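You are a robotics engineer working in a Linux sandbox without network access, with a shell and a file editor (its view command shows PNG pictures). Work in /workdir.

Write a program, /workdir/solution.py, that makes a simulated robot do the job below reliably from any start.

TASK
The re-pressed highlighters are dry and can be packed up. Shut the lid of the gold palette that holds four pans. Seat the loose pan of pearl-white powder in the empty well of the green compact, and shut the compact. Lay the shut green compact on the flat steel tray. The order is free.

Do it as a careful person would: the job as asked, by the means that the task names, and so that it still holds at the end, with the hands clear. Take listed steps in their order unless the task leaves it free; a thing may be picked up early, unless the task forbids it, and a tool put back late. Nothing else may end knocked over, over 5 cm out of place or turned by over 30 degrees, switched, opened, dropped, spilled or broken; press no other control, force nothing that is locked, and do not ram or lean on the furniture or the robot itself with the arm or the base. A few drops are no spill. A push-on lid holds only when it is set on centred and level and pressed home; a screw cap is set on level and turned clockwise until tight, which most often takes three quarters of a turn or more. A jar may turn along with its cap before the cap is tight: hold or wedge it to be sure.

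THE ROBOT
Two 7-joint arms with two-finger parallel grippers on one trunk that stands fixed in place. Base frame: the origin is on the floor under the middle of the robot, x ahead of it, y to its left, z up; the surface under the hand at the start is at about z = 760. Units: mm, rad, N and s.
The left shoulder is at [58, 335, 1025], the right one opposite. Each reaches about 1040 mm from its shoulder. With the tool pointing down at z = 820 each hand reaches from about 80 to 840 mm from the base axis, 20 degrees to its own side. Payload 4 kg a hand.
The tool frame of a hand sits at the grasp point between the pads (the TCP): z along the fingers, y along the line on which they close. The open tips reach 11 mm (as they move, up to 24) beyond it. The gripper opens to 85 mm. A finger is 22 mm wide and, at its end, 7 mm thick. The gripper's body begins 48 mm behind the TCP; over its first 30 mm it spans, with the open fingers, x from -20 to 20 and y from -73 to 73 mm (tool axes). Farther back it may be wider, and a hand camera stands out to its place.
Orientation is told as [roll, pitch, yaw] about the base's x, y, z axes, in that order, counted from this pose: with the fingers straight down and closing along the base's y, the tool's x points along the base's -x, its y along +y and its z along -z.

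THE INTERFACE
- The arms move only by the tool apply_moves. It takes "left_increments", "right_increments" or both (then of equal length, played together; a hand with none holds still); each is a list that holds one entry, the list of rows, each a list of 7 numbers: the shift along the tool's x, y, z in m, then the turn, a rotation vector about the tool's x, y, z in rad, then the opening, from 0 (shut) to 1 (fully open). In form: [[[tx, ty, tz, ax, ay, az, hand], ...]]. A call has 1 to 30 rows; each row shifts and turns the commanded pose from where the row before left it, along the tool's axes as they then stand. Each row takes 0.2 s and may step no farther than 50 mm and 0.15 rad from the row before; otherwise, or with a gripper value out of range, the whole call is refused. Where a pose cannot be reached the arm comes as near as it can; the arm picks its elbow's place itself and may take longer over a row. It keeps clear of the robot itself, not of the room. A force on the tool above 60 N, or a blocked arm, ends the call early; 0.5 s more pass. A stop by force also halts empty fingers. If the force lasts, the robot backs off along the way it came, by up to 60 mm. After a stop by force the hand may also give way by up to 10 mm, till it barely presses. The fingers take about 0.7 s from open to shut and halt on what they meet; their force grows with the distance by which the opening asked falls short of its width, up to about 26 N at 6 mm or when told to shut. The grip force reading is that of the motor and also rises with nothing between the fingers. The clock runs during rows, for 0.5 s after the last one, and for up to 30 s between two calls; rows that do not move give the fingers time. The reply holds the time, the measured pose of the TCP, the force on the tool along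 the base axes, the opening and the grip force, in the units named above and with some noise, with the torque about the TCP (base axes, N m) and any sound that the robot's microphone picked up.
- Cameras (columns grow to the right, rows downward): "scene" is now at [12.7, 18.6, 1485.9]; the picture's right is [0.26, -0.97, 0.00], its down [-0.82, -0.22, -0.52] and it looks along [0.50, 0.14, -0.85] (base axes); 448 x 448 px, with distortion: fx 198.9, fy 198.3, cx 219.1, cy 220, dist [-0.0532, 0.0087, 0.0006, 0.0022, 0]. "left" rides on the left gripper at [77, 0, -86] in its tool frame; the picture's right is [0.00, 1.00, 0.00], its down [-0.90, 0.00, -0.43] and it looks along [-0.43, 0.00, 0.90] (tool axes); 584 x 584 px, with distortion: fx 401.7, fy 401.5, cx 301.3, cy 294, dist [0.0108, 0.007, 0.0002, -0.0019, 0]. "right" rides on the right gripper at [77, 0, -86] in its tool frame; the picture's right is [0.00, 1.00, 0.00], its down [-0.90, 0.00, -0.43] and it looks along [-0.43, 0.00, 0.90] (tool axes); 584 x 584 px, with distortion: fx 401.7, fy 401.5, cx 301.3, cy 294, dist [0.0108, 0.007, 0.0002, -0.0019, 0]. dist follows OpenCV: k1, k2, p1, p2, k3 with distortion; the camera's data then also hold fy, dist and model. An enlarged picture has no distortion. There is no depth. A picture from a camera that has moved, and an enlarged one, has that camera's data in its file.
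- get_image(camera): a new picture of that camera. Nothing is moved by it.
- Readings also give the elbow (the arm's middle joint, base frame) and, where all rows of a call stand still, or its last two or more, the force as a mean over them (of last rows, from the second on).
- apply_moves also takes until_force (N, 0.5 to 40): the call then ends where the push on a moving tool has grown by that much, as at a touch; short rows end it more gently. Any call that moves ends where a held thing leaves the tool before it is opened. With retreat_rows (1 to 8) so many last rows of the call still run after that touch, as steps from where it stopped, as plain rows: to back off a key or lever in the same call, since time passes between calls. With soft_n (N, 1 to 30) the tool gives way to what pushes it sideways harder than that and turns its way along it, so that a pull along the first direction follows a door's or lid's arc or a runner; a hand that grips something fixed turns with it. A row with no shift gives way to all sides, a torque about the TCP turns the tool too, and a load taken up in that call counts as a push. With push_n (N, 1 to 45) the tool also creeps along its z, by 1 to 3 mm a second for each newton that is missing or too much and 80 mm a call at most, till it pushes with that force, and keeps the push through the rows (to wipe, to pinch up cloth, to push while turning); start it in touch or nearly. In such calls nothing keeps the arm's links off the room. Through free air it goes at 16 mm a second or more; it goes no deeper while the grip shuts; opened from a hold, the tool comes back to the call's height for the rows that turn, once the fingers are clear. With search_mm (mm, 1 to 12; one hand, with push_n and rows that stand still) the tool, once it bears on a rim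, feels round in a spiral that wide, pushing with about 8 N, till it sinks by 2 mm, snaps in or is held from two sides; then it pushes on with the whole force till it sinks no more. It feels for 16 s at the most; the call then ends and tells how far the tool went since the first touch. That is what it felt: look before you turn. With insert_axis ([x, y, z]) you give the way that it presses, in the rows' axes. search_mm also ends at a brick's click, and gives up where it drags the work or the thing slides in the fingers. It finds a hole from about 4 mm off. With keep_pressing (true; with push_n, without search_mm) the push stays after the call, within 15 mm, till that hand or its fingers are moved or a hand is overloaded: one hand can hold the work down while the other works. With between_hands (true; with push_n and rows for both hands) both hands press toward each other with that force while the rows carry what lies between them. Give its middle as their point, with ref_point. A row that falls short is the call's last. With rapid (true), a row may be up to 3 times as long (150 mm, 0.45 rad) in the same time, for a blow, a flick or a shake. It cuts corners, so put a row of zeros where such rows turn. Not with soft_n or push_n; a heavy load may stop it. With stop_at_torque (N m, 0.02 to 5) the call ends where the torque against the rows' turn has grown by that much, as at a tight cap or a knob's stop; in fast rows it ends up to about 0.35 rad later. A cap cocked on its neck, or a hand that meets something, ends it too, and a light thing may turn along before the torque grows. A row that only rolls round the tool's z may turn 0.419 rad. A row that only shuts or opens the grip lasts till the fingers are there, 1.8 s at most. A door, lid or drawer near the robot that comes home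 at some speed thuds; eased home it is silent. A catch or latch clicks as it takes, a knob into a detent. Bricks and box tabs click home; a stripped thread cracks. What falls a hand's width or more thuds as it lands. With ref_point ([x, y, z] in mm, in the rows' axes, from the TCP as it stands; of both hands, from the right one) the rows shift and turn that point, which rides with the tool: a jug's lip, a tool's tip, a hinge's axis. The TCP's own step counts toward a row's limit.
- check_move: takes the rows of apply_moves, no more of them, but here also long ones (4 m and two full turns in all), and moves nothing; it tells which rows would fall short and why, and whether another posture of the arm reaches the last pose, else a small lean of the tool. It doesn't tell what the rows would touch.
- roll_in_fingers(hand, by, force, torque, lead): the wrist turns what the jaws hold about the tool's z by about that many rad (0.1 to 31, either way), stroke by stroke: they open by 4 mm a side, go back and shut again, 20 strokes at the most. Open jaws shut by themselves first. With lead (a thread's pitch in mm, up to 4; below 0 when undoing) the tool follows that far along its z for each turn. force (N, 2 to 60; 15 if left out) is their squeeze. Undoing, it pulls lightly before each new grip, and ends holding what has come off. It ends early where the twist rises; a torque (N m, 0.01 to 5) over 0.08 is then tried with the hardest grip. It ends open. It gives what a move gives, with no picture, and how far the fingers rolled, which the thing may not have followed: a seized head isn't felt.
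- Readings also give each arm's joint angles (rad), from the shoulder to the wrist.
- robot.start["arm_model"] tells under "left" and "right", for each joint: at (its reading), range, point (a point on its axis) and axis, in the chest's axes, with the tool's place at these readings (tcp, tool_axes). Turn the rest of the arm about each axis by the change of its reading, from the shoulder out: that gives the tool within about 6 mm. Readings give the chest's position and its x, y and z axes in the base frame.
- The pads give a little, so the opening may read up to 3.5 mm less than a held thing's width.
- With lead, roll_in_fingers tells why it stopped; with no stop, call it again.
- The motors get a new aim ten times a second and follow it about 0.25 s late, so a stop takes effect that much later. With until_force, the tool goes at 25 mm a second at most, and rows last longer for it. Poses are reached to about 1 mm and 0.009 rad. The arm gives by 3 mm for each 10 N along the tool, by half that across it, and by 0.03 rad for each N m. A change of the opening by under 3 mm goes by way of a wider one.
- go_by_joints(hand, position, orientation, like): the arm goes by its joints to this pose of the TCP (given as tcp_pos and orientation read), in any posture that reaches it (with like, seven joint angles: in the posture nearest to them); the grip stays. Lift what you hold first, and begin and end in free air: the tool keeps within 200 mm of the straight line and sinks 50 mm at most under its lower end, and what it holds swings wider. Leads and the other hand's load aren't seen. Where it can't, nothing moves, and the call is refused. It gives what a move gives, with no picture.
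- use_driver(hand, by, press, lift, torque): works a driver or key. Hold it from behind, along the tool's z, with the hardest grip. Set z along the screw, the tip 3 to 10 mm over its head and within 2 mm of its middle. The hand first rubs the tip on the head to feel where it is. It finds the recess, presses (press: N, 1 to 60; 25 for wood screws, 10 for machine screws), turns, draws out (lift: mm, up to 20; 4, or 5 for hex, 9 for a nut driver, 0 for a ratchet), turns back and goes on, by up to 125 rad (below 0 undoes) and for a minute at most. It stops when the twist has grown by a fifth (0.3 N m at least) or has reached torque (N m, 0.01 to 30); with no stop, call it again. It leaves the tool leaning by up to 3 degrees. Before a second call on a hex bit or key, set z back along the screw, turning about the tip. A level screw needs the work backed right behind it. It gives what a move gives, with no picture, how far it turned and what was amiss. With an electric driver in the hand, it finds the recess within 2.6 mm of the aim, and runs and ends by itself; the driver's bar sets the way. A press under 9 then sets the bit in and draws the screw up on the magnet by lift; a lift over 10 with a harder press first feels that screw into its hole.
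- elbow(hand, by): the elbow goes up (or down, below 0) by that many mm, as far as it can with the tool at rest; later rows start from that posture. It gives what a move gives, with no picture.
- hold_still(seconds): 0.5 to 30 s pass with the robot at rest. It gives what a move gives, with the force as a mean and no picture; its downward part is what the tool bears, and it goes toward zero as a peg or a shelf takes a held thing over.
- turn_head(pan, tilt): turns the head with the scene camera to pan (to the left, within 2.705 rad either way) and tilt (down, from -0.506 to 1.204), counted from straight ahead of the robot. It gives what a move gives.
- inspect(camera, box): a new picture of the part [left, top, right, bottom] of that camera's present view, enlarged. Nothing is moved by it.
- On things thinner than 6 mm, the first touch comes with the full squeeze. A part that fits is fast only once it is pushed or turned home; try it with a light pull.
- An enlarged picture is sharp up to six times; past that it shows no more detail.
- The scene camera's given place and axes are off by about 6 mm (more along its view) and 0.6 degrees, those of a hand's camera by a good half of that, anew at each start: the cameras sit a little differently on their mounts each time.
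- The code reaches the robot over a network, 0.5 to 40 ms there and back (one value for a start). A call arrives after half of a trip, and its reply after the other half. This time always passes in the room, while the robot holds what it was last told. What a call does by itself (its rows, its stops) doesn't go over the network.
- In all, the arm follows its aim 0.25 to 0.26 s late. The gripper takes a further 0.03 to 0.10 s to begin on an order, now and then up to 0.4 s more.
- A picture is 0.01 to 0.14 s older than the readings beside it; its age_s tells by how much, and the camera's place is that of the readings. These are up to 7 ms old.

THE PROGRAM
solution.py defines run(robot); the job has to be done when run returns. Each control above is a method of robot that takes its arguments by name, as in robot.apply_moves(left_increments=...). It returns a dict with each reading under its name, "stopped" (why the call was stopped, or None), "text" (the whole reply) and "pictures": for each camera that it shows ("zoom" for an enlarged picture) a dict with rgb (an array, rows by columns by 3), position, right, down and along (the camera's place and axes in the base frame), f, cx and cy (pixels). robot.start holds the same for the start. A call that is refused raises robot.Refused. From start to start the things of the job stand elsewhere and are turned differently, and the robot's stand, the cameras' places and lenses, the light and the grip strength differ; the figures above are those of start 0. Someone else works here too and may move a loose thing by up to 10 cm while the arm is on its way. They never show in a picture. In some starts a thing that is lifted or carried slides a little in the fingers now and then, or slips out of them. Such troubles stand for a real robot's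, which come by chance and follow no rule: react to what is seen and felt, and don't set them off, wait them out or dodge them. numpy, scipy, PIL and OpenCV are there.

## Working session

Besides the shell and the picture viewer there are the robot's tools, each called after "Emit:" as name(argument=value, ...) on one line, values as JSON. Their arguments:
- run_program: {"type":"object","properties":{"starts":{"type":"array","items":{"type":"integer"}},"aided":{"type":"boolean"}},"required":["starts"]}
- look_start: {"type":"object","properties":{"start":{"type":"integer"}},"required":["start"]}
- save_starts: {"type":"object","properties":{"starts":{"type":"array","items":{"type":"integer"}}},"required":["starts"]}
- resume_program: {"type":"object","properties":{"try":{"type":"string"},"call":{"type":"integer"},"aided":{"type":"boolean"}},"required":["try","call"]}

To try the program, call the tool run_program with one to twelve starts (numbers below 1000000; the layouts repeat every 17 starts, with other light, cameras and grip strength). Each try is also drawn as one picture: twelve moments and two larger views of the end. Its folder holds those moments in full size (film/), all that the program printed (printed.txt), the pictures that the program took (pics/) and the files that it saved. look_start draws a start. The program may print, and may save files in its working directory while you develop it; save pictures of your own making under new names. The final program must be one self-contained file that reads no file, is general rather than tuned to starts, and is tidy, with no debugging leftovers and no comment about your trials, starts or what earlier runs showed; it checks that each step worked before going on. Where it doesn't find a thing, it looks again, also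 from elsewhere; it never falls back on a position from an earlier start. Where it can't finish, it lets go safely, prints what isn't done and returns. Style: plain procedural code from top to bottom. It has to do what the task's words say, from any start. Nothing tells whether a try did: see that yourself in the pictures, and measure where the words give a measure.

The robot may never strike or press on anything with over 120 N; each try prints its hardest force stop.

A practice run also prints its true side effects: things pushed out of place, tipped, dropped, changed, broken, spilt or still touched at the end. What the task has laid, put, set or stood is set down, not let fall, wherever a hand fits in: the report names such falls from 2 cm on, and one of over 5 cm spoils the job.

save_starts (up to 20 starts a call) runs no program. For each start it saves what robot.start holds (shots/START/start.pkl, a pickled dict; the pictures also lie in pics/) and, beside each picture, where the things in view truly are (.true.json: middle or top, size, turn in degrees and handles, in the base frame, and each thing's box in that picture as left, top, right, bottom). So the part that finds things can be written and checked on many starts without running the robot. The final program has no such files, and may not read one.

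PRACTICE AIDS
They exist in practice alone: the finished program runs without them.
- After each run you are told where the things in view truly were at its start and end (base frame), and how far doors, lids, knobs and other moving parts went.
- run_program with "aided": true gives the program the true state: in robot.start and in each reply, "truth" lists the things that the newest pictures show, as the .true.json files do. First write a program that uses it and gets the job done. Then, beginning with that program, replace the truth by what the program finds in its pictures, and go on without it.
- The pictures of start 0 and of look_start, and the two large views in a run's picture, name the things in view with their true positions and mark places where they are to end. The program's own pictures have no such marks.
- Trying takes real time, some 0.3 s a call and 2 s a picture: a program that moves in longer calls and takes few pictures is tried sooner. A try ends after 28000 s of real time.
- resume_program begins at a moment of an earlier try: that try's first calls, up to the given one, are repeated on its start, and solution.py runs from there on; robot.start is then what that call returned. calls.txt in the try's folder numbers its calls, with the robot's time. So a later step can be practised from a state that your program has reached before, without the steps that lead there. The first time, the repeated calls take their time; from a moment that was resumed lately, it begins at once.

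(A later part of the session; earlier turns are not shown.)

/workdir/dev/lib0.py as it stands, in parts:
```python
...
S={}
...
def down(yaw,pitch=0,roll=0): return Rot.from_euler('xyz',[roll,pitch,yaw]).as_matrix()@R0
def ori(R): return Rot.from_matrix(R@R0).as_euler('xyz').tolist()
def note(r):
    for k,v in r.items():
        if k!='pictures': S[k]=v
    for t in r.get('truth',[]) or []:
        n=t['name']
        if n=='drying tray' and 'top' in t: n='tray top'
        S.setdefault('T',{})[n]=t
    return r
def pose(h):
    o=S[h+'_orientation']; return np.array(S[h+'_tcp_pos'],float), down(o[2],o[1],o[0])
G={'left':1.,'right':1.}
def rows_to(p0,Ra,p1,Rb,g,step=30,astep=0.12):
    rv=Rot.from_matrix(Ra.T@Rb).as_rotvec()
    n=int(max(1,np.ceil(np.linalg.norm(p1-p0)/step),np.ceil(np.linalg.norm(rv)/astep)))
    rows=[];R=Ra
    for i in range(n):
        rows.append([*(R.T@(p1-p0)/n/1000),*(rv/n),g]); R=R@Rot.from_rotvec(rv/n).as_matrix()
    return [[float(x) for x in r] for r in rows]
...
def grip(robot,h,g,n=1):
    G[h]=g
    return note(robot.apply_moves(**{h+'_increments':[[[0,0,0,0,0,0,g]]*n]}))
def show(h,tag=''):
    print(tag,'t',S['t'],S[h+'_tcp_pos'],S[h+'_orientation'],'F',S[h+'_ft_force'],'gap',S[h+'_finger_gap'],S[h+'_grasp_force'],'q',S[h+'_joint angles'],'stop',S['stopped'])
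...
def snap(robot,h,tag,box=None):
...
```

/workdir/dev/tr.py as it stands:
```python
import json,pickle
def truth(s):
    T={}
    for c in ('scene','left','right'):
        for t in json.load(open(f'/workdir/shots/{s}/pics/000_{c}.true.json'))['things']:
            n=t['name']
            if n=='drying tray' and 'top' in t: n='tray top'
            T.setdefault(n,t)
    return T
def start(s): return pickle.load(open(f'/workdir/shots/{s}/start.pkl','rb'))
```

View /workdir/dev/m0.png

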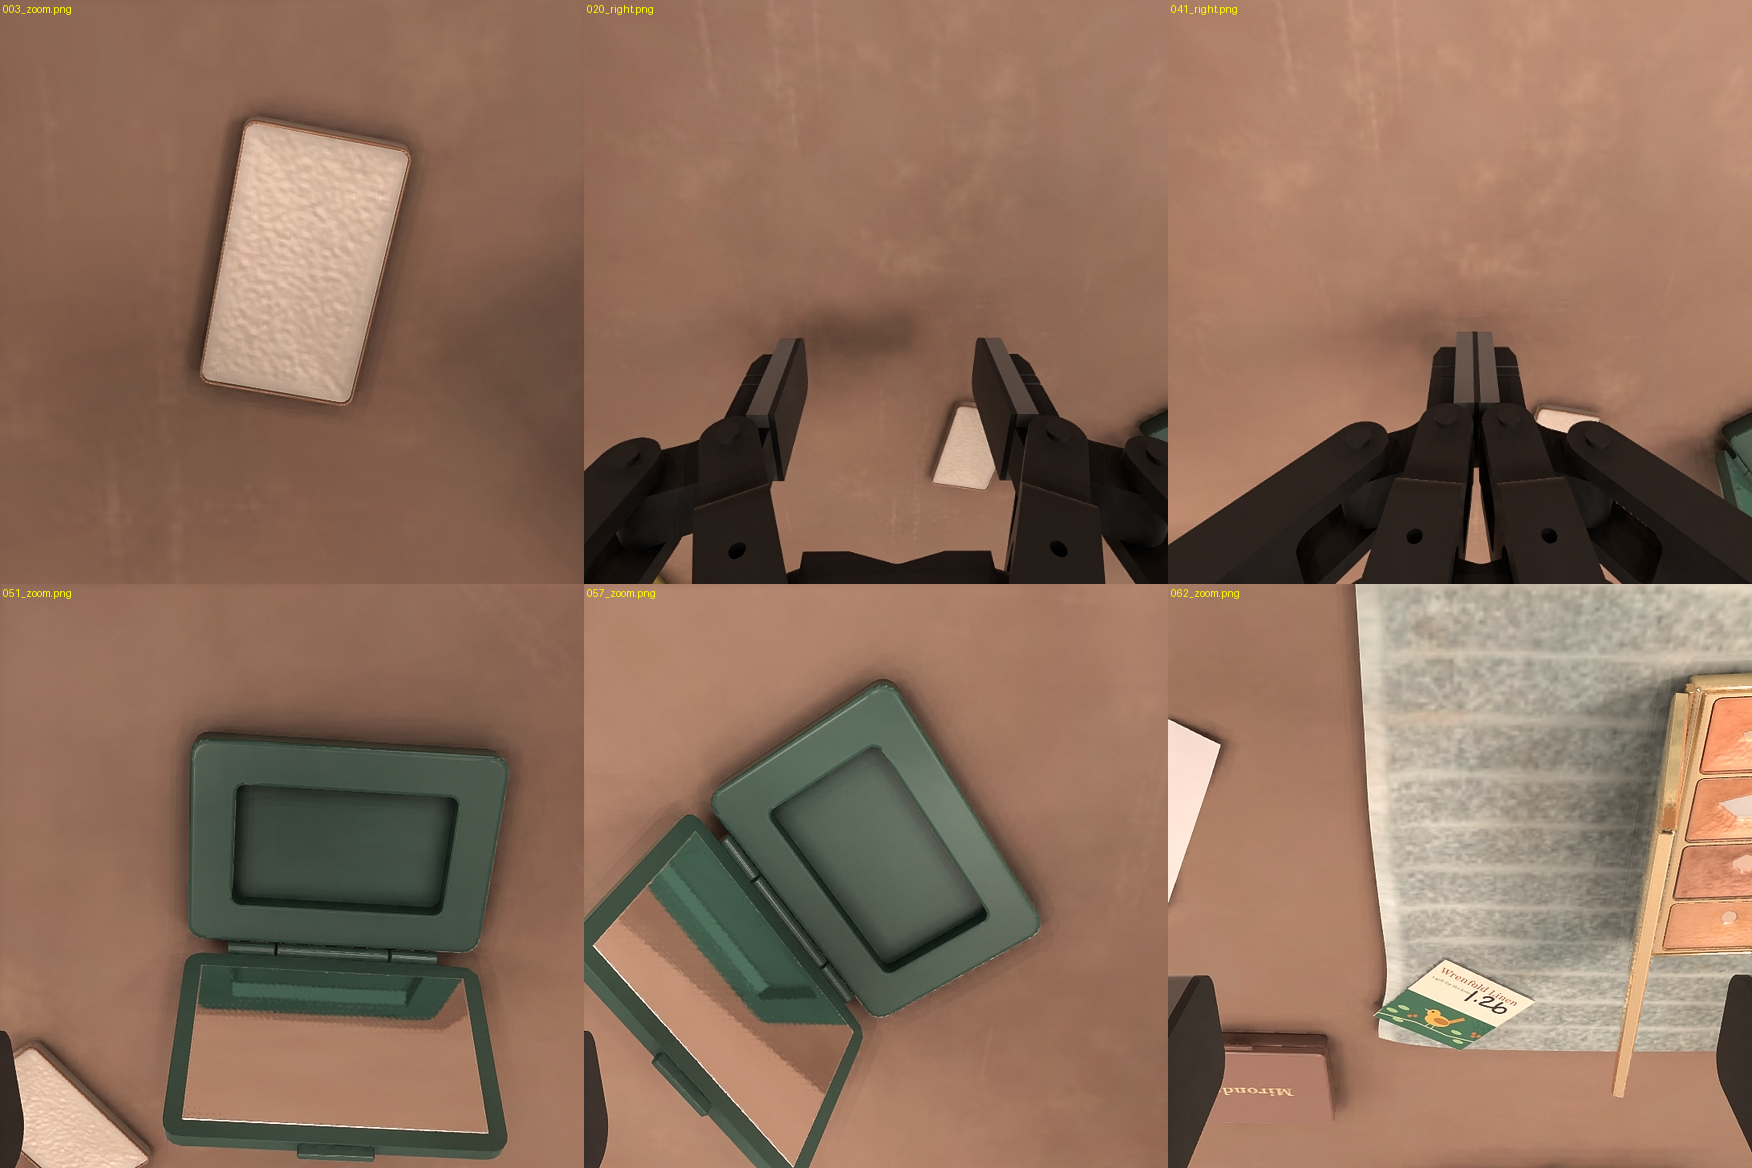

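```bash
cd /workdir; cat > dev/kin.py <<'E'
from scipy.optimize import least_squares
ARM={}
def read_arms(start):
    for h in ('left','right'):
        m=start['arm_model'][h]; C=np.array(start['chest axes']).T; o=np.array(start['chest position'])
        ARM[h]=dict(at=np.array(m['at']),lo=np.array(m['range'])[:,0],hi=np.array(m['range'])[:,1],
            point=np.array(m['point'])@C.T+o,axis=np.array(m['axis'])@C.T,tcp=C@np.array(m['tcp'])+o,R=C@np.array(m['tool_axes']).T)
def turn(v): return cv2.Rodrigues(np.asarray(v,float))[0]
def forward(h,q):
    a=ARM[h]; R=np.eye(3); t=np.zeros(3); P=[];A=[]
    for i in range(7):
        P.append(R@a['point'][i]+t); A.append(R@a['axis'][i])
        Q=turn(a['axis'][i]/np.linalg.norm(a['axis'][i])*(q[i]-a['at'][i]))
        t=t+R@(a['point'][i]-Q@a['point'][i]); R=R@Q
    return R@a['tcp']+t,R@a['R'],np.array(P),np.array(A)
def solve(h,p,R,q,n=60):
    """Joint angles for a pose, near q, elbow up and away from the joints' ends. Returns (q, cost)."""
    a=ARM[h]; q=np.array(q,float)
    for k in range(n):
        t,Q,P,A=forward(h,q)
        e=np.r_[(p-t)/300,Rot.from_matrix(R@Q.T).as_rotvec()]
        J=np.vstack([np.cross(A,t-P).T/300,A.T])
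        over=np.maximum(0,q-(a['hi']-0.45))+np.minimum(0,q-(a['lo']+0.45))
        g=-over*1.0; g[2]-=0.08*q[2]
        W=np.diag(0.05+np.array([0,0,0.08,0,0,0,0])+(over!=0)*1.0)
        dq=np.linalg.solve(J.T@J*1e3+W,J.T@e*1e3+g)
        dq*=min(1,0.4/max(1e-9,abs(dq).max()))
        q=q+dq
        if abs(dq).max()<2e-3: break
    t,Q,P,A=forward(h,q)
    err=np.linalg.norm(p-t)+300*Rot.from_matrix(R@Q.T).magnitude()
    return q,(min((a['hi']-q).min(),(q-a['lo']).min()) if err<2 else -1-err/100)
def postures(h,p,R):
    sh=ARM[h]['point'][1]; az=np.arctan2(p[1]-sh[1],p[0]-sh[0])
    seed=np.array([0,0.7,0,1.5,0,0.9,0.]); t,Q,_,A=forward(h,seed)
    seed[0]=(az-np.arctan2(t[1]-sh[1],t[0]-sh[0]))*A[0][2]
    t,Q,_,A=forward(h,seed)
    r=Rot.from_matrix(R@Q.T).as_quat(); q7=(2*np.arctan2(r[:3]@A[6],r[3])+np.pi)%(2*np.pi)-np.pi
    out=[]
    for v in (q7,q7-np.sign(q7)*2*np.pi):
        if abs(v)<3.9:
            seed[6]=v; out.append(solve(h,p,R,seed))
    return sorted(out,key=lambda s:-s[1])
E
cd dev; cat > t1.py <<'E'
exec(open('lib0.py').read()); exec(open('kin.py').read())
from tr import *
np.set_printoptions(precision=2,suppress=True,linewidth=150)
read_arms(start(3))
for q,p in [([0.552, 0.707, 0.92, 1.765, -0.658, 1.007, -2.52],[517.7, -340.8, 860.7]),([0.881, 1.539, 2.058, 1.751, -1.443, 2.047, -3.061],[513.1, -235.9, 860.5]),([1.08, 1.375, 1.854, 1.126, -1.536, 1.585, -3.067],[663.7, 3.9, 905.3])]:
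    t,R,P,A=forward('right',q); print(t,p,ori(R),P[3])
t0=time.time()
for s in range(17):
    T=truth(s); c=np.array(T['powder compact']['centre']); c[2]=790; y=np.radians(T['powder compact']['yaw'])+np.pi/2
    for h in ('right','left'):
        r=postures(h,c,down(y)); print(s,h,c,round(np.degrees(y)),[(np.round(m,2)) for q,m in r],r[0][0],forward(h,r[0][0])[2][3])
print(time.time()-t0)
for h in ('right','left'):
  for p in ([838,7,790],[838,57,790],[838,-70,830],[738,107,790]):
    for pit in (0,-.2,-.35,-.5,-.7):
        r=postures(h,np.array(p),down(0,pit)); print(h,p,pit,[(np.round(m,2)) for q,m in r],r[0][0])
E
python3 t1.py
```

```text
[ 518.1  -341.12  861.09] [517.7, -340.8, 860.7] [-0.00032324859667089384, -0.0020080201806973452, -0.0018424702884320473] [ 299.99 -191.48 1341.46]
[ 513.28 -236.05  860.38] [513.1, -235.9, 860.5] [0.0020631836715543916, 0.004003823184427047, -0.8279621580694216] [ 338.99  -14.87 1032.64]
[663.28   3.89 905.4 ] [663.7, 3.9, 905.3] [0.0012215771424462364, -0.32434573178685766, -0.005666337976659762] [ 266.91   28.63 1100.75]
0 right [530.   0. 790.] -30 [np.float64(1.05)] [ 0.61  0.88  0.    1.34 -0.    0.91  2.01] [ 329.69 -148.   1291.51]
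0 left [530.   0. 790.] -30 [np.float64(0.38), np.float64(0.33)] [ 0.33  0.97 -0.56  1.33  0.55  1.    2.68] [ 388.29  225.61 1266.55]
1 right [ 545. -271.  790.] -78 [np.float64(0.84)] [ 0.12  0.74 -0.    1.69  0.    0.72  1.66] [ 340.91 -302.18 1336.73]
1 left [ 545. -271.  790.] -78 [np.float64(-1.63), np.float64(-1.85)] [ 0.9   1.52  0.22 -0.1  -0.21  1.72 -2.64] [ 324.18    3.15 1046.8 ]
2 right [ 568. -203.  790.] 265 [np.float64(0.97)] [ 0.24  0.79  0.    1.56 -0.    0.79  1.24] [ 352.12 -263.35 1320.11]
2 left [ 568. -203.  790.] 265 [np.float64(-1.07)] [ 0.82  1.4   0.14  0.15 -0.14  1.58 -2.28] [ 347.92   31.07 1094.39]
3 right [ 518. -226.  790.] -51 [np.float64(0.77)] [ 0.22  0.71 -0.    1.76  0.    0.68  2.03] [ 327.64 -275.74 1344.82]
3 left [ 518. -226.  790.] -51 [np.float64(0.07), np.float64(0.04)] [ 1.    1.34  0.77  0.38 -0.75  1.52 -2.99] [ 288.22  -11.12 1118.09]
4 right [542.  25. 790.] 31 [np.float64(0.37), np.float64(0.31)] [ 0.36  1.02 -0.59  1.22  0.57  1.07  2.69] [ 395.89 -210.46 1248.14]
4 left [542.  25. 790.] 31 [np.float64(1.01)] [ 0.56  0.88  0.    1.36 -0.    0.9   2.04] [ 336.48  162.16 1294.02]
5 right [ 607. -251.  790.] 70 [np.float64(0.99)] [ 0.14  0.84  0.    1.44 -0.    0.86 -2.06] [ 371.9  -291.08 1304.41]
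5 left [ 607. -251.  790.] 70 [np.float64(-2.03)] [ 0.85  1.52  0.17 -0.1  -0.15  1.71  1.16] [ 342.6    18.84 1045.3 ]
6 right [519.  56. 790.] -26 [np.float64(1.06)] [ 0.7   0.94  0.    1.23 -0.    0.98  1.99] [ 322.91 -116.67 1274.52]
6 left [519.  56. 790.] -26 [np.float64(0.39), np.float64(0.36)] [ 0.24  0.89 -0.52  1.5   0.52  0.9   2.66] [ 376.09  258.32 1293.23]
7 right [ 507. -188.  790.] -15 [np.float64(0.48), np.float64(0.25)] [ 0.3   0.71 -0.    1.76  0.    0.67  2.57] [ 321.84 -253.47 1345.07]
7 left [ 507. -188.  790.] -15 [np.float64(0.51), np.float64(-0.28)] [ 0.86  1.15  0.    0.73 -0.    1.26  2.55] [ 315.88   42.64 1195.23]
8 right [470.  35. 790.] 237 [np.float64(1.08)] [ 0.73  0.84  0.    1.45 -0.    0.85  0.27] [ 297.29 -126.85 1306.62]
8 left [470.  35. 790.] 237 [np.float64(0.9)] [ 0.62  0.76 -0.    1.63  0.    0.75 -1.62] [ 299.35  165.39 1329.28]
9 right [ 670. -126.  790.] 186 [np.float64(0.93)] [ 0.32  1.04  0.    1.   -0.    1.11 -0.22] [ 404.88 -220.93 1239.58]
9 left [ 670. -126.  790.] 186 [np.float64(-1.47)] [ 0.65  1.51  0.16 -0.1  -0.15  1.72 -0.72] [ 397.26   79.36 1047.9 ]
10 right [431. 125. 790.] 127 [np.float64(1.1)] [ 0.89  0.91  0.    1.29 -0.    0.95 -1.81] [ 274.36  -76.46 1283.21]
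10 left [431. 125. 790.] 127 [np.float64(0.61)] [ 0.5   0.64 -0.    1.92  0.    0.58  0.42] [ 283.02  214.13 1362.33]
11 right [419.  37. 790.] -17 [np.float64(0.93)] [0.79 0.78 0.   1.6  0.   0.77 2.05] [ 270.36 -123.81 1325.2 ]
11 left [419.  37. 790.] -17 [np.float64(0.44), np.float64(0.32)] [ 0.58  0.71 -0.15  1.78  0.16  0.67  2.62] [ 290.48  184.77 1345.55]
12 right [479.  21. 790.] 37 [np.float64(0.38), np.float64(0.36)] [ 0.38  0.92 -0.58  1.45  0.57  0.94  2.67] [ 371.27 -211.44 1281.81]
12 left [479.  21. 790.] 37 [np.float64(0.96)] [ 0.63  0.79  0.    1.57 -0.    0.79  1.86] [ 303.62  157.99 1321.7 ]
13 right [ 619. -320.  790.] 69 [np.float64(1.1)] [ 0.02  0.86  0.    1.41 -0.    0.88 -1.95] [ 377.58 -330.37 1300.7 ]
13 left [ 619. -320.  790.] 69 [np.float64(-2.91)] [ 0.92  1.53  0.17 -0.1  -0.15  1.7   1.2 ] [ 318.66   -1.55 1041.45]
14 right [ 635. -191.  790.] 253 [np.float64(1.08)] [ 0.24  0.92  0.    1.26 -0.    0.96  1.04] [ 386.26 -257.29 1280.22]
14 left [ 635. -191.  790.] 253 [np.float64(-1.69)] [ 0.75  1.52  0.16 -0.1  -0.15  1.72 -1.97] [ 369.81   46.04 1046.85]
15 right [450.  -5. 790.] -83 [np.float64(0.91)] [ 0.69  0.77 -0.    1.62  0.    0.76  1.  ] [ 288.   -148.07 1327.98]
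15 left [450.  -5. 790.] -83 [np.float64(0.65), np.float64(0.07)] [ 0.71  0.78 -0.    1.59 -0.    0.77 -2.4 ] [ 287.72  142.5  1324.93]
16 right [ 493. -279.  790.] 130 [np.float64(0.65)] [ 0.11  0.66 -0.    1.88  0.    0.61 -0.99] [ 315.88 -306.28 1357.9 ]
16 left [ 493. -279.  790.] 130 [np.float64(-1.25)] [ 0.95  1.51  0.15 -0.1  -0.15  1.73 -0.07] [ 307.52   -9.49 1049.  ]
0.6131477355957031
right [838, 7, 790] 0 [np.float64(-2.3), np.float64(-3.11)] [ 0.47  1.5  -0.83 -0.1   0.79  1.63  2.79]
right [838, 7, 790] -0.2 [np.float64(-1.74), np.float64(-2.02)] [ 0.48  1.52 -0.62 -0.1   0.67  1.48  2.77]
right [838, 7, 790] -0.35 [np.float64(-1.24), np.float64(-1.83)] [ 0.47  1.54  0.01 -0.1   0.14  1.38  2.68]
right [838, 7, 790] -0.5 [np.float64(0.44), np.float64(-0.34)] [0.49 1.32 0.01 0.47 0.28 0.92 2.53]
right [838, 7, 790] -0.7 [np.float64(0.82), np.float64(-1.67)] [0.53 1.2  0.   0.86 0.66 0.55 2.14]
right [838, 57, 790] 0 [np.float64(-2.56), np.float64(-3.32)] [ 0.53  1.5  -0.77 -0.1   0.73  1.62  2.75]
right [838, 57, 790] -0.2 [np.float64(-2.09), np.float64(-2.24)] [ 0.55  1.51 -0.58 -0.1   0.64  1.46  2.74]
right [838, 57, 790] -0.35 [np.float64(-1.62), np.float64(-3.09)] [ 0.54  1.54 -0.04 -0.1   0.2   1.38  2.65]
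right [838, 57, 790] -0.5 [np.float64(-1.13), np.float64(-1.26)] [ 0.61  1.49  1.15  0.11 -0.89  1.17 -3.68]
right [838, 57, 790] -0.7 [np.float64(0.63), np.float64(-1.52)] [0.59 1.29 0.   0.66 0.6  0.68 2.17]
right [838, -70, 830] 0 [np.float64(-2.01), np.float64(-2.86)] [ 0.37  1.46 -0.91 -0.1   0.89  1.71  2.85]
right [838, -70, 830] -0.2 [np.float64(-1.39), np.float64(-2.0)] [ 0.37  1.47 -0.34 -0.1   0.4   1.56  2.83]
right [838, -70, 830] -0.35 [np.float64(0.27), np.float64(-0.29)] [ 0.34  1.31 -0.18  0.31  0.32  1.2   2.71]
right [838, -70, 830] -0.5 [np.float64(0.45), np.float64(-0.07)] [ 0.38  1.14 -0.02  0.75  0.28  0.8   2.61]
right [838, -70, 830] -0.7 [np.float64(0.84), np.float64(0.13)] [0.42 1.06 0.   1.06 0.65 0.45 2.21]
right [738, 107, 790] 0 [np.float64(-2.34), np.float64(-2.7)] [ 0.58  1.53  0.66 -0.1  -0.63  1.75  2.61]
right [738, 107, 790] -0.2 [np.float64(-1.37), np.float64(-2.56)] [ 0.62  1.52  0.17 -0.1  -0.05  1.55  2.55]
right [738, 107, 790] -0.35 [np.float64(0.35), np.float64(-0.53)] [0.66 1.33 0.04 0.39 0.19 1.15 2.44]
right [738, 107, 790] -0.5 [np.float64(0.69), np.float64(-1.49)] [0.69 1.21 0.   0.73 0.41 0.85 2.23]
right [738, 107, 790] -0.7 [np.float64(0.96), np.float64(-2.09)] [0.74 1.15 0.   0.99 0.84 0.62 1.79]
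left [838, 7, 790] 0 [np.float64(-2.18), np.float64(-3.06)] [ 0.44  1.51 -0.98 -0.1   0.94  1.64  2.79]
left [838, 7, 790] -0.2 [np.float64(-1.67), np.float64(-2.13)] [ 0.46  1.52 -0.54 -0.1   0.6   1.49  2.78]
left [838, 7, 790] -0.35 [np.float64(-1.14), np.float64(-1.77)] [ 0.44  1.5   0.03 -0.01  0.13  1.34  2.68]
left [838, 7, 790] -0.5 [np.float64(0.51), np.float64(-0.28)] [0.47 1.29 0.   0.54 0.29 0.88 2.53]
left [838, 7, 790] -0.7 [np.float64(0.87), np.float64(-1.67)] [0.51 1.19 0.   0.9  0.68 0.52 2.13]
left [838, 57, 790] 0 [np.float64(-1.99), np.float64(-2.86)] [ 0.38  1.51 -0.89 -0.1   0.86  1.66  2.84]
left [838, 57, 790] -0.2 [np.float64(-1.4), np.float64(-2.92)] [ 0.38  1.53 -0.32 -0.1   0.38  1.51  2.81]
left [838, 57, 790] -0.35 [np.float64(0.27), np.float64(-0.32)] [ 0.37  1.37 -0.14  0.3   0.29  1.15  2.69]
left [838, 57, 790] -0.5 [np.float64(0.48), np.float64(-0.09)] [0.41 1.21 0.   0.73 0.28 0.76 2.57]
left [838, 57, 790] -0.7 [np.float64(0.95), np.float64(-1.17)] [0.44 1.13 0.   1.04 0.73 0.42 2.11]
left [838, -70, 830] 0 [np.float64(-2.75), np.float64(-3.46)] [ 0.55  1.44 -0.69 -0.1   0.66  1.65  2.75]
left [838, -70, 830] -0.2 [np.float64(-2.29), np.float64(-2.77)] [ 0.58  1.46 -0.55 -0.1   0.61  1.5   2.74]
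left [838, -70, 830] -0.35 [np.float64(-1.77), np.float64(-3.21)] [ 0.56  1.49 -0.06 -0.1   0.21  1.42  2.66]
left [838, -70, 830] -0.5 [np.float64(-1.21), np.float64(-1.84)] [ 0.57  1.47  0.14 -0.01  0.13  1.26  2.56]
left [838, -70, 830] -0.7 [np.float64(0.55), np.float64(-1.45)] [0.6  1.26 0.   0.58 0.55 0.77 2.24]
left [738, 107, 790] 0 [np.float64(0.32), np.float64(-0.18)] [ 0.25  1.3  -0.37  0.43  0.36  1.43  2.74]
left [738, 107, 790] -0.2 [np.float64(0.42), np.float64(0.06)] [ 0.26  1.09 -0.22  0.92  0.32  0.97  2.64]
left [738, 107, 790] -0.35 [np.float64(0.45), np.float64(0.17)] [ 0.36  0.99 -0.03  1.17  0.24  0.67  2.61]
left [738, 107, 790] -0.5 [np.float64(0.7), np.float64(0.28)] [0.4  0.94 0.   1.36 0.47 0.41 2.35]
left [738, 107, 790] -0.7 [np.float64(0.97), np.float64(0.44)] [0.44 0.93 0.01 1.56 1.56 0.27 1.24]
```

```bash
cd /workdir; cat > dev/lib1.py <<'E'
CMD={}
def ext(gap): return np.sqrt(57.15**2-(gap/2-6.4)**2)-33.0
def sync(h): CMD[h]=pose(h)
def path(robot,h,pts,g=None,step=30,astep=0.12,**kw):
    if g is not None: G[h]=g/85.3
    p,R=CMD[h]; rows=[]
    for p1,R1 in pts:
        if R1 is None: R1=R
        p1=np.array(p1,float); rows+=rows_to(p,R,p1,R1,G[h],step,astep); p,R=p1,R1
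    for i in range(0,len(rows),30):
        r=note(robot.apply_moves(**{h+'_increments':[rows[i:i+30]]},**kw))
        if r['stopped']: break
    CMD[h]=(p,R)
    if r['stopped'] or np.linalg.norm(pose(h)[0]-p)>4: sync(h)
    if 'sound' in r['text'] or 'click' in r['text'] or 'thud' in r['text']: print('   SOUND',[l for l in r['text'].split('\n') if 'sound' in l or 'click' in l or 'thud' in l],[k for k in r if 'sound' in k or 'hear' in k])
    return r
def go(robot,h,p,R=None,g=None,**kw): return path(robot,h,[(p,R)],g,**kw)
def jump(robot,h,p,R,like=None):
    p=np.array(p,float)
    if like is None: like=postures(h,p,R)[0][0]
    r=note(robot.go_by_joints(hand=h,position=p.tolist(),orientation=ori(R),like=[float(x) for x in like])); sync(h)
    return r
def tshow(*names):
    for n in names:
        t=S['T'].get(n); print('     T',n,{k:t[k] for k in ('centre','yaw','tilt','now','foot_top_z') if k in t})
E
cat dev/lib0.py dev/kin.py dev/lib1.py > solution.py; cat >> solution.py <<'E'
def run(robot):
    note(robot.start); read_arms(robot.start); T=S['T']; h='right'; sync('left'); sync('right')
    pan=np.array(T['pearl highlighter pan']['centre']); c=np.array(T['powder compact']['centre'])
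    cy=np.radians(T['powder compact']['yaw'])+np.pi/2; py=np.radians(T['pearl highlighter pan']['yaw'])+np.pi/2
    if np.cos(py-cy)<0: py+=np.pi
    jump(robot,'left',[400,400,1000],down(-1.0)); show('left','park')
    jump(robot,h,[pan[0],pan[1],900],down(py)); show(h,'over pan')
    go(robot,h,[pan[0],pan[1],830],down(py),62); show(h,'830'); snap(robot,h,'pan'); snap(robot,h,'panz',[170,180,430,440])
    go(robot,h,[pan[0],pan[1],790],down(py)); show(h,'790')
    go(robot,h,[pan[0],pan[1],770],down(py),step=1,until_force=2); show(h,'touch')
    zt=S[h+'_tcp_pos'][2]-ext(S[h+'_finger_gap']); print('table',zt)
    go(robot,h,[pan[0],pan[1],zt+ext(48)+1.3],down(py)); show(h,'up')
    grip(robot,h,44/85.3,2); show(h,'grip'); snap(robot,h,'held',[190,260,410,480]); tshow('pearl highlighter pan')
    z=zt+ext(48)+18
    go(robot,h,[pan[0],pan[1],z],step=5); show(h,'lift'); snap(robot,h,'held',[190,260,410,480]); tshow('pearl highlighter pan')
    u=np.array([np.cos(cy),np.sin(cy),0]); c2=np.array([c[0],c[1],z])
    path(robot,h,[(c2-u*90,down(cy)),(c2-u*40,None)],step=15); show(h,'front'); snap(robot,h,'front',[170,240,430,500]); tshow('pearl highlighter pan')
    go(robot,h,c2,step=10); show(h,'over'); snap(robot,h,'over',[170,220,430,480]); tshow('pearl highlighter pan')
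    for d in [(.3,0)]*4+[(-.3,0)]*4+[(0,.3)]*4+[(0,-.3)]*4:
        p0=pose(h)[0]; go(robot,h,CMD[h][0]+[d[0],d[1],0]); print(d,np.round(pose(h)[0]-p0,1),np.round(pose(h)[0]-CMD[h][0],1),S[h+'_orientation'])
    go(robot,h,c2-[0,0,7],step=3); show(h,'low'); snap(robot,h,'low',[170,220,430,480])
    go(robot,h,c2-[0,0,15],step=0.5,until_force=2); show(h,'down'); snap(robot,h,'down',[170,220,430,480]); tshow('pearl highlighter pan')
    grip(robot,h,58/85.3,2); show(h,'open'); 
    go(robot,h,c2+[0,0,20],step=10); snap(robot,h,'placed',[170,200,430,460]); tshow('pearl highlighter pan','powder compact')
    go(robot,h,[c[0],c[1],860],None,20)
    hinge=np.array([c[0],c[1],768])+u*26.5; up=np.array([0,0,1.])
    def arc(th,r): return hinge+r*(-u*np.cos(th)+up*np.sin(th))+up*ext(20)
    path(robot,h,[(hinge+u*45+up*92,None),(hinge+u*45+up*(38+ext(20)),None)])
    for th in (125,110,95,80,65,50,35):
        go(robot,h,arc(np.radians(th),44),step=4); show(h,'arc %d'%th); snap(robot,h,'arc'); tshow('compact lid','powder compact')
    p=hinge-u*38+up*ext(20)
    go(robot,h,p+up*14,step=3); show(h,'pre'); snap(robot,h,'arc'); tshow('compact lid','powder compact')
    for f in (2,5,10):
        r=go(robot,h,p-up*2,step=0.5,until_force=f); show(h,'press %g'%f); snap(robot,h,'arc'); tshow('compact lid','powder compact')
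    go(robot,h,[c[0],c[1],840],None,85); snap(robot,h,'shut',[170,160,430,420]); tshow('compact lid','powder compact','pearl highlighter pan')
E
```

```text
(no output)
```

Emit:
run_program(starts=[2], aided=true)

```text
start 2: the program ran to its end; ended at 76 s after 66 calls; force stops 0; side effects: none; picture: runs/004_start2/film.png
truly, at the start (base frame, mm): palette lid middle [790.0, 13.0, 804.0], turned to 105.0 degrees (shut 0.0, open 180.0); pearl highlighter pan middle [506.0, -409.0, 762.0], turned -21.0 degrees; well of the compact top [568.0, -203.0, 763.0], turned 175.0 degrees; compact lid middle [565.0, -242.0, 792.0], turned to 110.1 degrees (shut 0.0, open 110.0); powder compact middle [568.0, -203.0, 764.0], turned 175.0 degrees; drying tray top [470.0, 193.0, 761.0], turned 126.0 degrees; drying tray middle [470.0, 193.0, 764.0], turned 126.0 degrees; peach highlighter pan middle [742.0, 54.0, 771.0], turned -87.0 degrees; copper highlighter pan middle [773.0, 56.0, 771.0], turned -87.0 degrees; highlighter palette middle [788.0, 57.0, 770.0], turned -87.0 degrees; lipstick cap middle [785.0, 185.0, 775.0], turned 86.0 degrees; pan tamper middle [800.0, -345.0, 789.0], turned -75.0 degrees
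truly, at the end (base frame, mm): palette lid middle [790.0, 13.0, 804.0], turned to 105.0 degrees (shut 0.0, open 180.0); pearl highlighter pan middle [562.0, -183.0, 762.0], turned -9.0 degrees; well of the compact top [569.0, -68.0, 763.0], turned -147.0 degrees; compact lid middle [590.0, -100.0, 793.0], turned to 109.4 degrees (shut 0.0, open 110.0); powder compact middle [569.0, -68.0, 764.0], turned -147.0 degrees; drying tray top [470.0, 193.0, 761.0], turned 126.0 degrees; paper towel middle [773.0, -205.0, 761.0], its own corners [[752.0, -127.0, 764.0], [697.0, -233.0, 760.0], [795.0, -283.0, 760.0], [849.0, -177.0, 761.0]], 100% lying open; pan tamper middle [800.0, -345.0, 789.0], turned -75.0 degrees; peach highlighter pan middle [742.0, 54.0, 771.0], turned -87.0 degrees; drying tray middle [470.0, 193.0, 764.0], turned 126.0 degrees; sticky note middle [500.0, 600.0, 760.0], its own corners [[462.0, 635.0, 760.0], [465.0, 562.0, 760.0], [538.0, 564.0, 760.0], [535.0, 638.0, 760.0]], 100% lying open; copper highlighter pan middle [773.0, 56.0, 771.0], turned -87.0 degrees; highlighter palette middle [788.0, 57.0, 770.0], turned -87.0 degrees; bronze highlighter pan middle [803.0, 58.0, 771.0], turned -87.0 degrees; cut gift card middle [898.0, -51.0, 766.0], turned 52.0 degrees; compact lid middle [930.0, -275.0, 771.0], turned to -0.0 degrees (shut 0.0, open 110.0)
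truly, parts that move: palette lid turns from 0 (shut) to 180 (open) degrees: 105 at the start, 105 to 105 on the way, 105 at the end; compact lid turns from 0 (shut) to 110 (open) degrees: 110.1 at the start, 109.4 to 110.1 on the way, 109.4 at the end; compact lid turns from 0 (shut) to 110 (open) degrees: 110.1 at the start, 110.1 to 110.1 on the way, 110.1 at the end; compact lid turns from 0 (shut) to 110 (open) degrees: -0 at the start, -0 to -0 on the way, -0 at the end; compact lid turns from 0 (shut) to 110 (open) degrees: 109.4 at the start, 109.4 to 109.4 on the way, 109.4 at the end
 0.881, 1.18] stop None
     T compact lid {'centre': [930.0, -275.0, 771.0], 'now': -0.0}
     T powder compact {'centre': [569.0, -68.0, 764.0], 'yaw': -147.0, 'tilt': 0, 'foot_top_z': [760.0, 768.0]}
arc 50 t 63.4 [568.4, -200.5, 824.8] [0.002, 0.0, -1.663] F [-0.3, -0.1, -0.1] gap 19.1 0.0 q [0.188, 0.744, -0.099, 1.527, 0.089, 0.874, 1.161] stop None
     T compact lid {'centre': [930.0, -275.0, 771.0], 'now': -0.0}
     T powder compact {'centre': [569.0, -68.0, 764.0], 'yaw': -147.0, 'tilt': 0, 'foot_top_z': [760.0, 768.0]}
arc 35 t 64.5 [568.9, -192.8, 817.0] [0.002, 0.0, -1.663] F [-0.1, 0.5, -0.6] gap 19.6 0.1 q [0.202, 0.759, -0.098, 1.524, 0.091, 0.862, 1.145] stop None
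     T compact lid {'centre': [590.0, -100.0, 793.0], 'now': 109.4}
     T powder compact {'centre': [569.0, -68.0, 764.0], 'yaw': -147.0, 'tilt': 0, 'foot_top_z': [760.0, 768.0]}
pre t 65.9 [569.4, -190.9, 805.2] [0.002, 0.0, -1.663] F [-0.6, 0.8, -0.7] gap 19.6 0.1 q [0.208, 0.78, -0.096, 1.529, 0.093, 0.836, 1.14] stop None
     T compact lid {'centre': [590.0, -100.0, 793.0], 'now': 109.4}
     T powder compact {'centre': [569.0, -68.0, 764.0], 'yaw': -147.0, 'tilt': 0, 'foot_top_z': [760.0, 768.0]}
press 2 t 73.4 [568.6, -191.6, 789.0] [0.002, 0.0, -1.663] F [0.1, -0.7, 0.1] gap 19.6 0.1 q [0.222, 0.803, -0.07, 1.541, 0.072, 0.798, 1.159] stop None
     T compact lid {'centre': [590.0, -100.0, 793.0], 'now': 109.4}
     T powder compact {'centre': [569.0, -68.0, 764.0], 'yaw': -147.0, 'tilt': 0, 'foot_top_z': [760.0, 768.0]}
press 5 t 74.2 [569.0, -191.7, 789.3] [0.002, 0.0, -1.663] F [-1.4, 0.4, -0.9] gap 19.6 0.1 q [0.222, 0.803, -0.07, 1.541, 0.072, 0.798, 1.159] stop None
     T compact lid {'centre': [590.0, -100.0, 793.0], 'now': 109.4}
     T powder compact {'centre': [569.0, -68.0, 764.0], 'yaw': -147.0, 'tilt': 0, 'foot_top_z': [760.0, 768.0]}
press 10 t 75.0 [569.0, -191.8, 789.3] [0.002, 0.0, -1.663] F [-0.8, -0.1, -0.2] gap 19.6 0.1 q [0.222, 0.803, -0.07, 1.541, 0.072, 0.798, 1.159] stop None
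     T compact lid {'centre': [590.0, -100.0, 793.0], 'now': 109.4}
     T powder compact {'centre': [569.0, -68.0, 764.0], 'yaw': -147.0, 'tilt': 0, 'foot_top_z': [760.0, 768.0]}
     T compact lid {'centre': [930.0, -275.0, 771.0], 'now': -0.0}
     T powder compact {'centre': [569.0, -68.0, 764.0], 'yaw': -147.0, 'tilt': 0, 'foot_top_z': [760.0, 768.0]}
     T pearl highlighter pan {'centre': [562.0, -183.0, 762.0], 'yaw': -9.0, 'tilt': 0, 'foot_top_z': [760.0, 764.0]}
```

```bash
cd /workdir; cut -c1-220 runs/004_start2/printed.txt | head -48
```

```text
park t 13.4 [400.2, 399.7, 1000.5] [-0.002, 0.004, -1.002] F [1.2, -0.2, 0.4] gap 85.4 0.2 q [-0.176, 0.147, 0.031, 1.854, -0.003, 1.143, -1.93] stop None
over pan t 18.1 [506.1, -409.3, 900.5] [0.0, 0.004, -1.937] F [-0.8, 0.7, 0.1] gap 85.3 0.0 q [-0.192, 0.492, -0.016, 1.71, 0.005, 0.937, 1.379] stop None
830 t 19.2 [504.2, -410.0, 829.6] [-0.002, -0.007, -1.937] F [-0.3, 0.3, 0.2] gap 62.4 0.0 q [-0.185, 0.606, -0.012, 1.792, 0.021, 0.747, 1.363] stop None
790 t 20.2 [505.6, -409.3, 788.7] [-0.003, -0.007, -1.937] F [0.4, -0.5, -0.2] gap 62.4 0.1 q [-0.183, 0.686, -0.014, 1.815, 0.026, 0.644, 1.356] stop None
touch t 23.3 [505.2, -409.5, 778.5] [-0.002, -0.007, -1.937] F [0.2, 0.0, 0.8] gap 62.4 0.0 q [-0.185, 0.705, -0.014, 1.826, 0.028, 0.614, 1.356] stop stopped in row 13 (right hand): the force on the tool changed by as m
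table 760.0113361991205
up t 24.0 [505.8, -408.7, 782.6] [0.004, 0.004, -1.939] F [-0.1, -0.5, -0.7] gap 62.4 0.0 q [-0.195, 0.695, -0.024, 1.829, 0.021, 0.613, 1.363] stop None
grip t 25.3 [505.9, -408.7, 782.6] [0.005, 0.004, -1.939] F [-0.7, 0.5, 0.4] gap 49.2 16.9 q [-0.195, 0.695, -0.024, 1.829, 0.021, 0.613, 1.363] stop None
     T pearl highlighter pan {'centre': [506.0, -409.0, 762.0], 'yaw': -21.0, 'tilt': 0, 'foot_top_z': [760.0, 764.0]}
lift t 26.7 [505.7, -407.8, 799.3] [0.004, 0.004, -1.939] F [0.3, -0.3, -0.7] gap 49.2 16.4 q [-0.195, 0.661, -0.026, 1.819, 0.023, 0.656, 1.361] stop None
     T pearl highlighter pan {'centre': [506.0, -408.0, 779.0], 'yaw': -21.0, 'tilt': 0, 'foot_top_z': [777.0, 781.0]}
front t 31.7 [576.8, -117.3, 798.8] [0.003, -0.002, -1.663] F [1.0, -1.1, -0.3] gap 44.3 0.0 q [0.36, 0.843, -0.056, 1.407, 0.058, 0.892, 1.045] stop stopped in row 23 (right hand): the held thing left the tool; the comm
     T pearl highlighter pan {'centre': [561.0, -183.0, 762.0], 'yaw': -9.0, 'tilt': 0, 'foot_top_z': [760.0, 764.0]}
over t 34.1 [567.7, -202.7, 800.2] [0.003, 0.0, -1.663] F [-0.6, -1.0, 0.9] gap 44.3 0.0 q [0.197, 0.777, -0.077, 1.553, 0.075, 0.812, 1.176] stop None
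     T pearl highlighter pan {'centre': [561.0, -183.0, 762.0], 'yaw': -9.0, 'tilt': 0, 'foot_top_z': [760.0, 764.0]}
(0.3, 0) [ 0.1  0.1 -0.1] [-0.5  0.4  0.7] [0.003, 0.0, -1.663]
(0.3, 0) [ 0.   0.  -0.1] [-0.8  0.4  0.6] [0.003, 0.0, -1.663]
(0.3, 0) [ 1.2 -0.2  0. ] [0.1 0.2 0.6] [0.003, 0.0, -1.663]
(0.3, 0) [-0.1  0.  -0.1] [-0.3  0.2  0.5] [0.003, 0.0, -1.663]
(-0.3, 0) [0.  0.1 0.1] [0.  0.3 0.6] [0.003, 0.0, -1.663]
(-0.3, 0) [-1.1 -0.1  0. ] [-0.8  0.2  0.6] [0.003, 0.0, -1.663]
(-0.3, 0) [ 0.1 -0.1  0.2] [-0.4  0.1  0.8] [0.003, 0.0, -1.663]
(-0.3, 0) [ 0.   0.  -0.1] [-0.1  0.1  0.7] [0.003, 0.0, -1.663]
(0, 0.3) [0. 0. 0.] [-0.1 -0.2  0.7] [0.003, 0.0, -1.663]
(0, 0.3) [0.2 1.1 0.2] [0.1 0.6 0.9] [0.003, 0.0, -1.663]
(0, 0.3) [-0.1 -0.1 -0.2] [0.  0.2 0.7] [0.003, 0.0, -1.663]
(0, 0.3) [0.3 1.1 0.3] [0.3 1.  1. ] [0.003, 0.0, -1.663]
(0, -0.3) [-0.4 -1.2 -0.7] [-0.1  0.1  0.3] [0.003, 0.0, -1.663]
(0, -0.3) [ 0.1  0.2 -0.8] [ 0.   0.6 -0.5] [0.003, 0.0, -1.663]
(0, -0.3) [ 1.1 -0.1  1. ] [1.1 0.8 0.5] [0.003, 0.0, -1.663]
(0, -0.3) [-0.7 -0.7  0.1] [0.4 0.4 0.6] [0.003, 0.0, -1.663]
low t 47.0 [568.1, -202.3, 792.2] [0.002, 0.0, -1.663] F [0.6, 0.4, -0.4] gap 44.3 0.2 q [0.199, 0.792, -0.075, 1.553, 0.077, 0.798, 1.171] stop None
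down t 51.1 [568.0, -203.1, 786.0] [0.002, 0.0, -1.663] F [-0.1, 0.7, 0.2] gap 44.3 0.2 q [0.197, 0.803, -0.077, 1.557, 0.079, 0.784, 1.173] stop stopped in row 16 (right hand): the force on the tool changed by as much a
     T pearl highlighter pan {'centre': [562.0, -183.0, 762.0], 'yaw': -9.0, 'tilt': 0, 'foot_top_z': [760.0, 764.0]}
open t 52.2 [568.0, -203.1, 786.0] [0.002, 0.0, -1.663] F [0.0, 0.3, -0.2] gap 58.7 0.3 q [0.197, 0.803, -0.077, 1.559, 0.079, 0.782, 1.173] stop None
     T pearl highlighter pan {'centre': [562.0, -183.0, 762.0], 'yaw': -9.0, 'tilt': 0, 'foot_top_z': [760.0, 764.0]}
     T powder compact {'centre': [569.0, -68.0, 764.0], 'yaw': -147.0, 'tilt': 0, 'foot_top_z': [760.0, 768.0]}
arc 125 t 57.4 [563.4, -254.0, 828.0] [0.002, 0.0, -1.663] F [-0.8, 0.0, -0.7] gap 19.6 0.0 q [0.086, 0.71, -0.099, 1.585, 0.087, 0.85, 1.258] stop None
     T compact lid {'centre': [930.0, -275.0, 771.0], 'now': -0.0}
     T powder compact {'centre': [569.0, -68.0, 764.0], 'yaw': -147.0, 'tilt': 0, 'foot_top_z': [760.0, 768.0]}
arc 110 t 58.6 [564.0, -243.8, 833.4] [0.002, 0.0, -1.663] F [0.5, 0.3, 0.1] gap 19.6 0.1 q [0.106, 0.705, -0.101, 1.573, 0.087, 0.866, 1.239] stop None
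     T compact lid {'centre': [930.0, -275.0, 771.0], 'now': -0.0}
     T powder compact {'centre': [569.0, -68.0, 764.0], 'yaw': -147.0, 'tilt': 0, 'foot_top_z': [760.0, 768.0]}
arc 95 t 59.8 [564.5, -233.2, 835.7] [0.002, 0.0, -1.663] F [-0.4, -0.1, 0.1] gap 19.6 0.0 q [0.126, 0.705, -0.101, 1.56, 0.087, 0.878, 1.22] stop None
     T compact lid {'centre': [930.0, -275.0, 771.0], 'now': -0.0}
     T powder compact {'centre': [569.0, -68.0, 764.0], 'yaw': -147.0, 'tilt': 0, 'foot_top_z': [760.0, 768.0]}
arc 80 t 61.0 [565.5, -222.1, 835.4] [0.002, 0.0, -1.663] F [-0.4, 0.1, 0.2] gap 19.6 0.1 q [0.147, 0.712, -0.101, 1.548, 0.087, 0.883, 1.199] stop None
     T compact lid {'centre': [930.0, -275.0, 771.0], 'now': -0.0}
```

View /workdir/runs/004_start2/film.png

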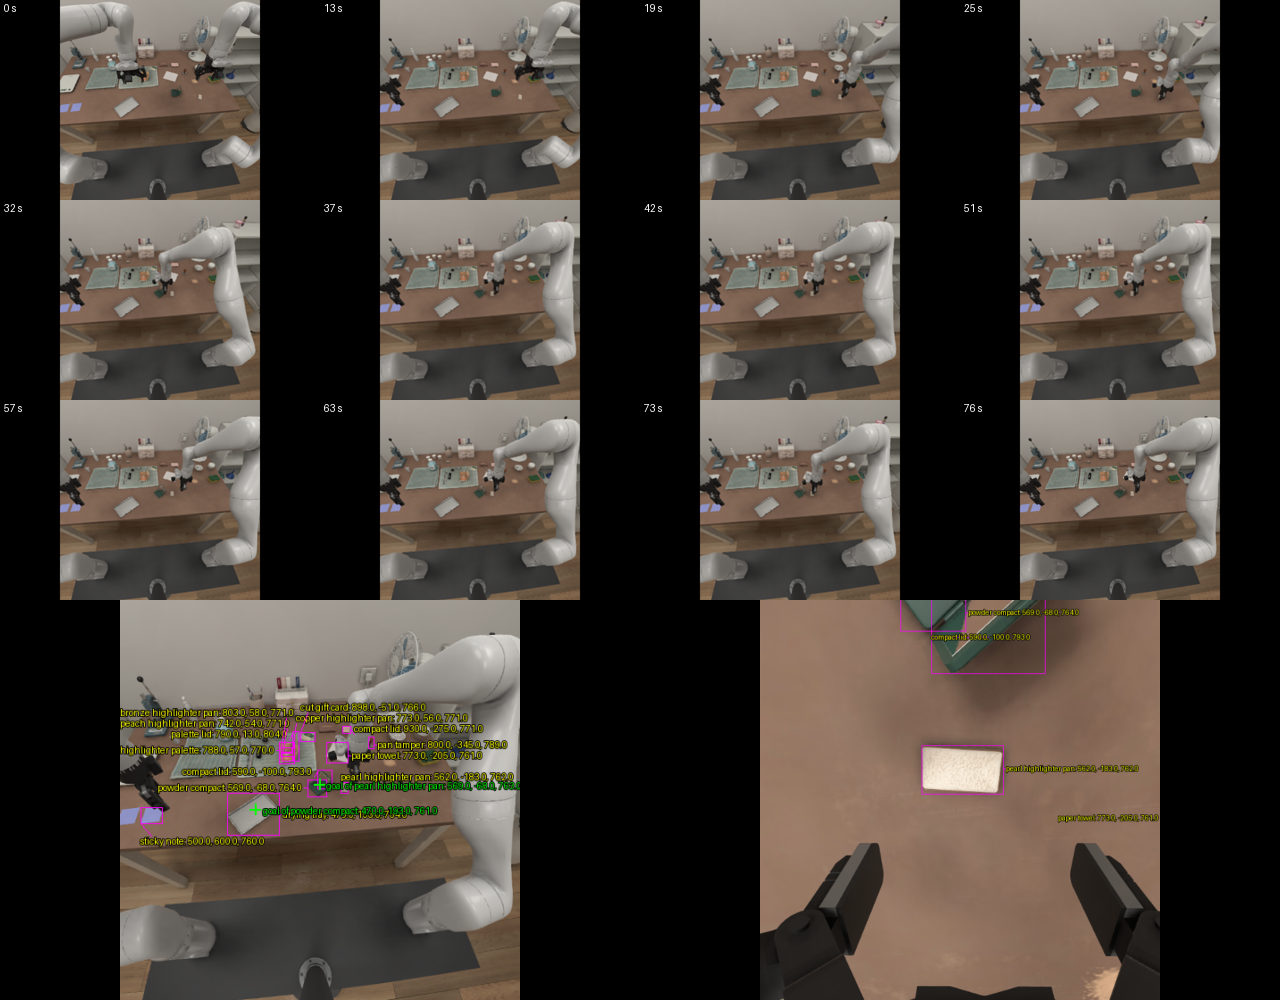

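```bash
cd /workdir; python3 - <<'E'
s=open('dev/lib0.py').read()
s=s.replace("        S.setdefault('T',{})[n]=t","        if n=='compact lid' and 'T' in S and n in S['T'] and np.linalg.norm(np.array(t['centre'])-S['T'].get('powder compact',t)['centre'])>90 and abs(t['now'])<1 and t['centre'][0]>800: continue\n        S.setdefault('T',{})[n]=t")
open('dev/lib0.py','w').write(s)
s=open('solution.py').read()
s=s[s.index('def run(robot)'):]
s=s.replace("path(robot,h,[(c2-u*90,down(cy)),(c2-u*40,None)],step=15)","w=np.array([u[1],-u[0],0]); path(robot,h,[(c2+u*100+w*130,down(cy)),(c2-u*70+w*130,None),(c2-u*70,None),(c2-u*40,None)],step=15)")
s=s.replace("    for d in [(.3,0)]*4+[(-.3,0)]*4+[(0,.3)]*4+[(0,-.3)]*4:","    for d in []:")
open('dev/e2.py','w').write(s)
E
cat dev/lib0.py dev/kin.py dev/lib1.py dev/e2.py > solution.py
```

```text
(no output)
```

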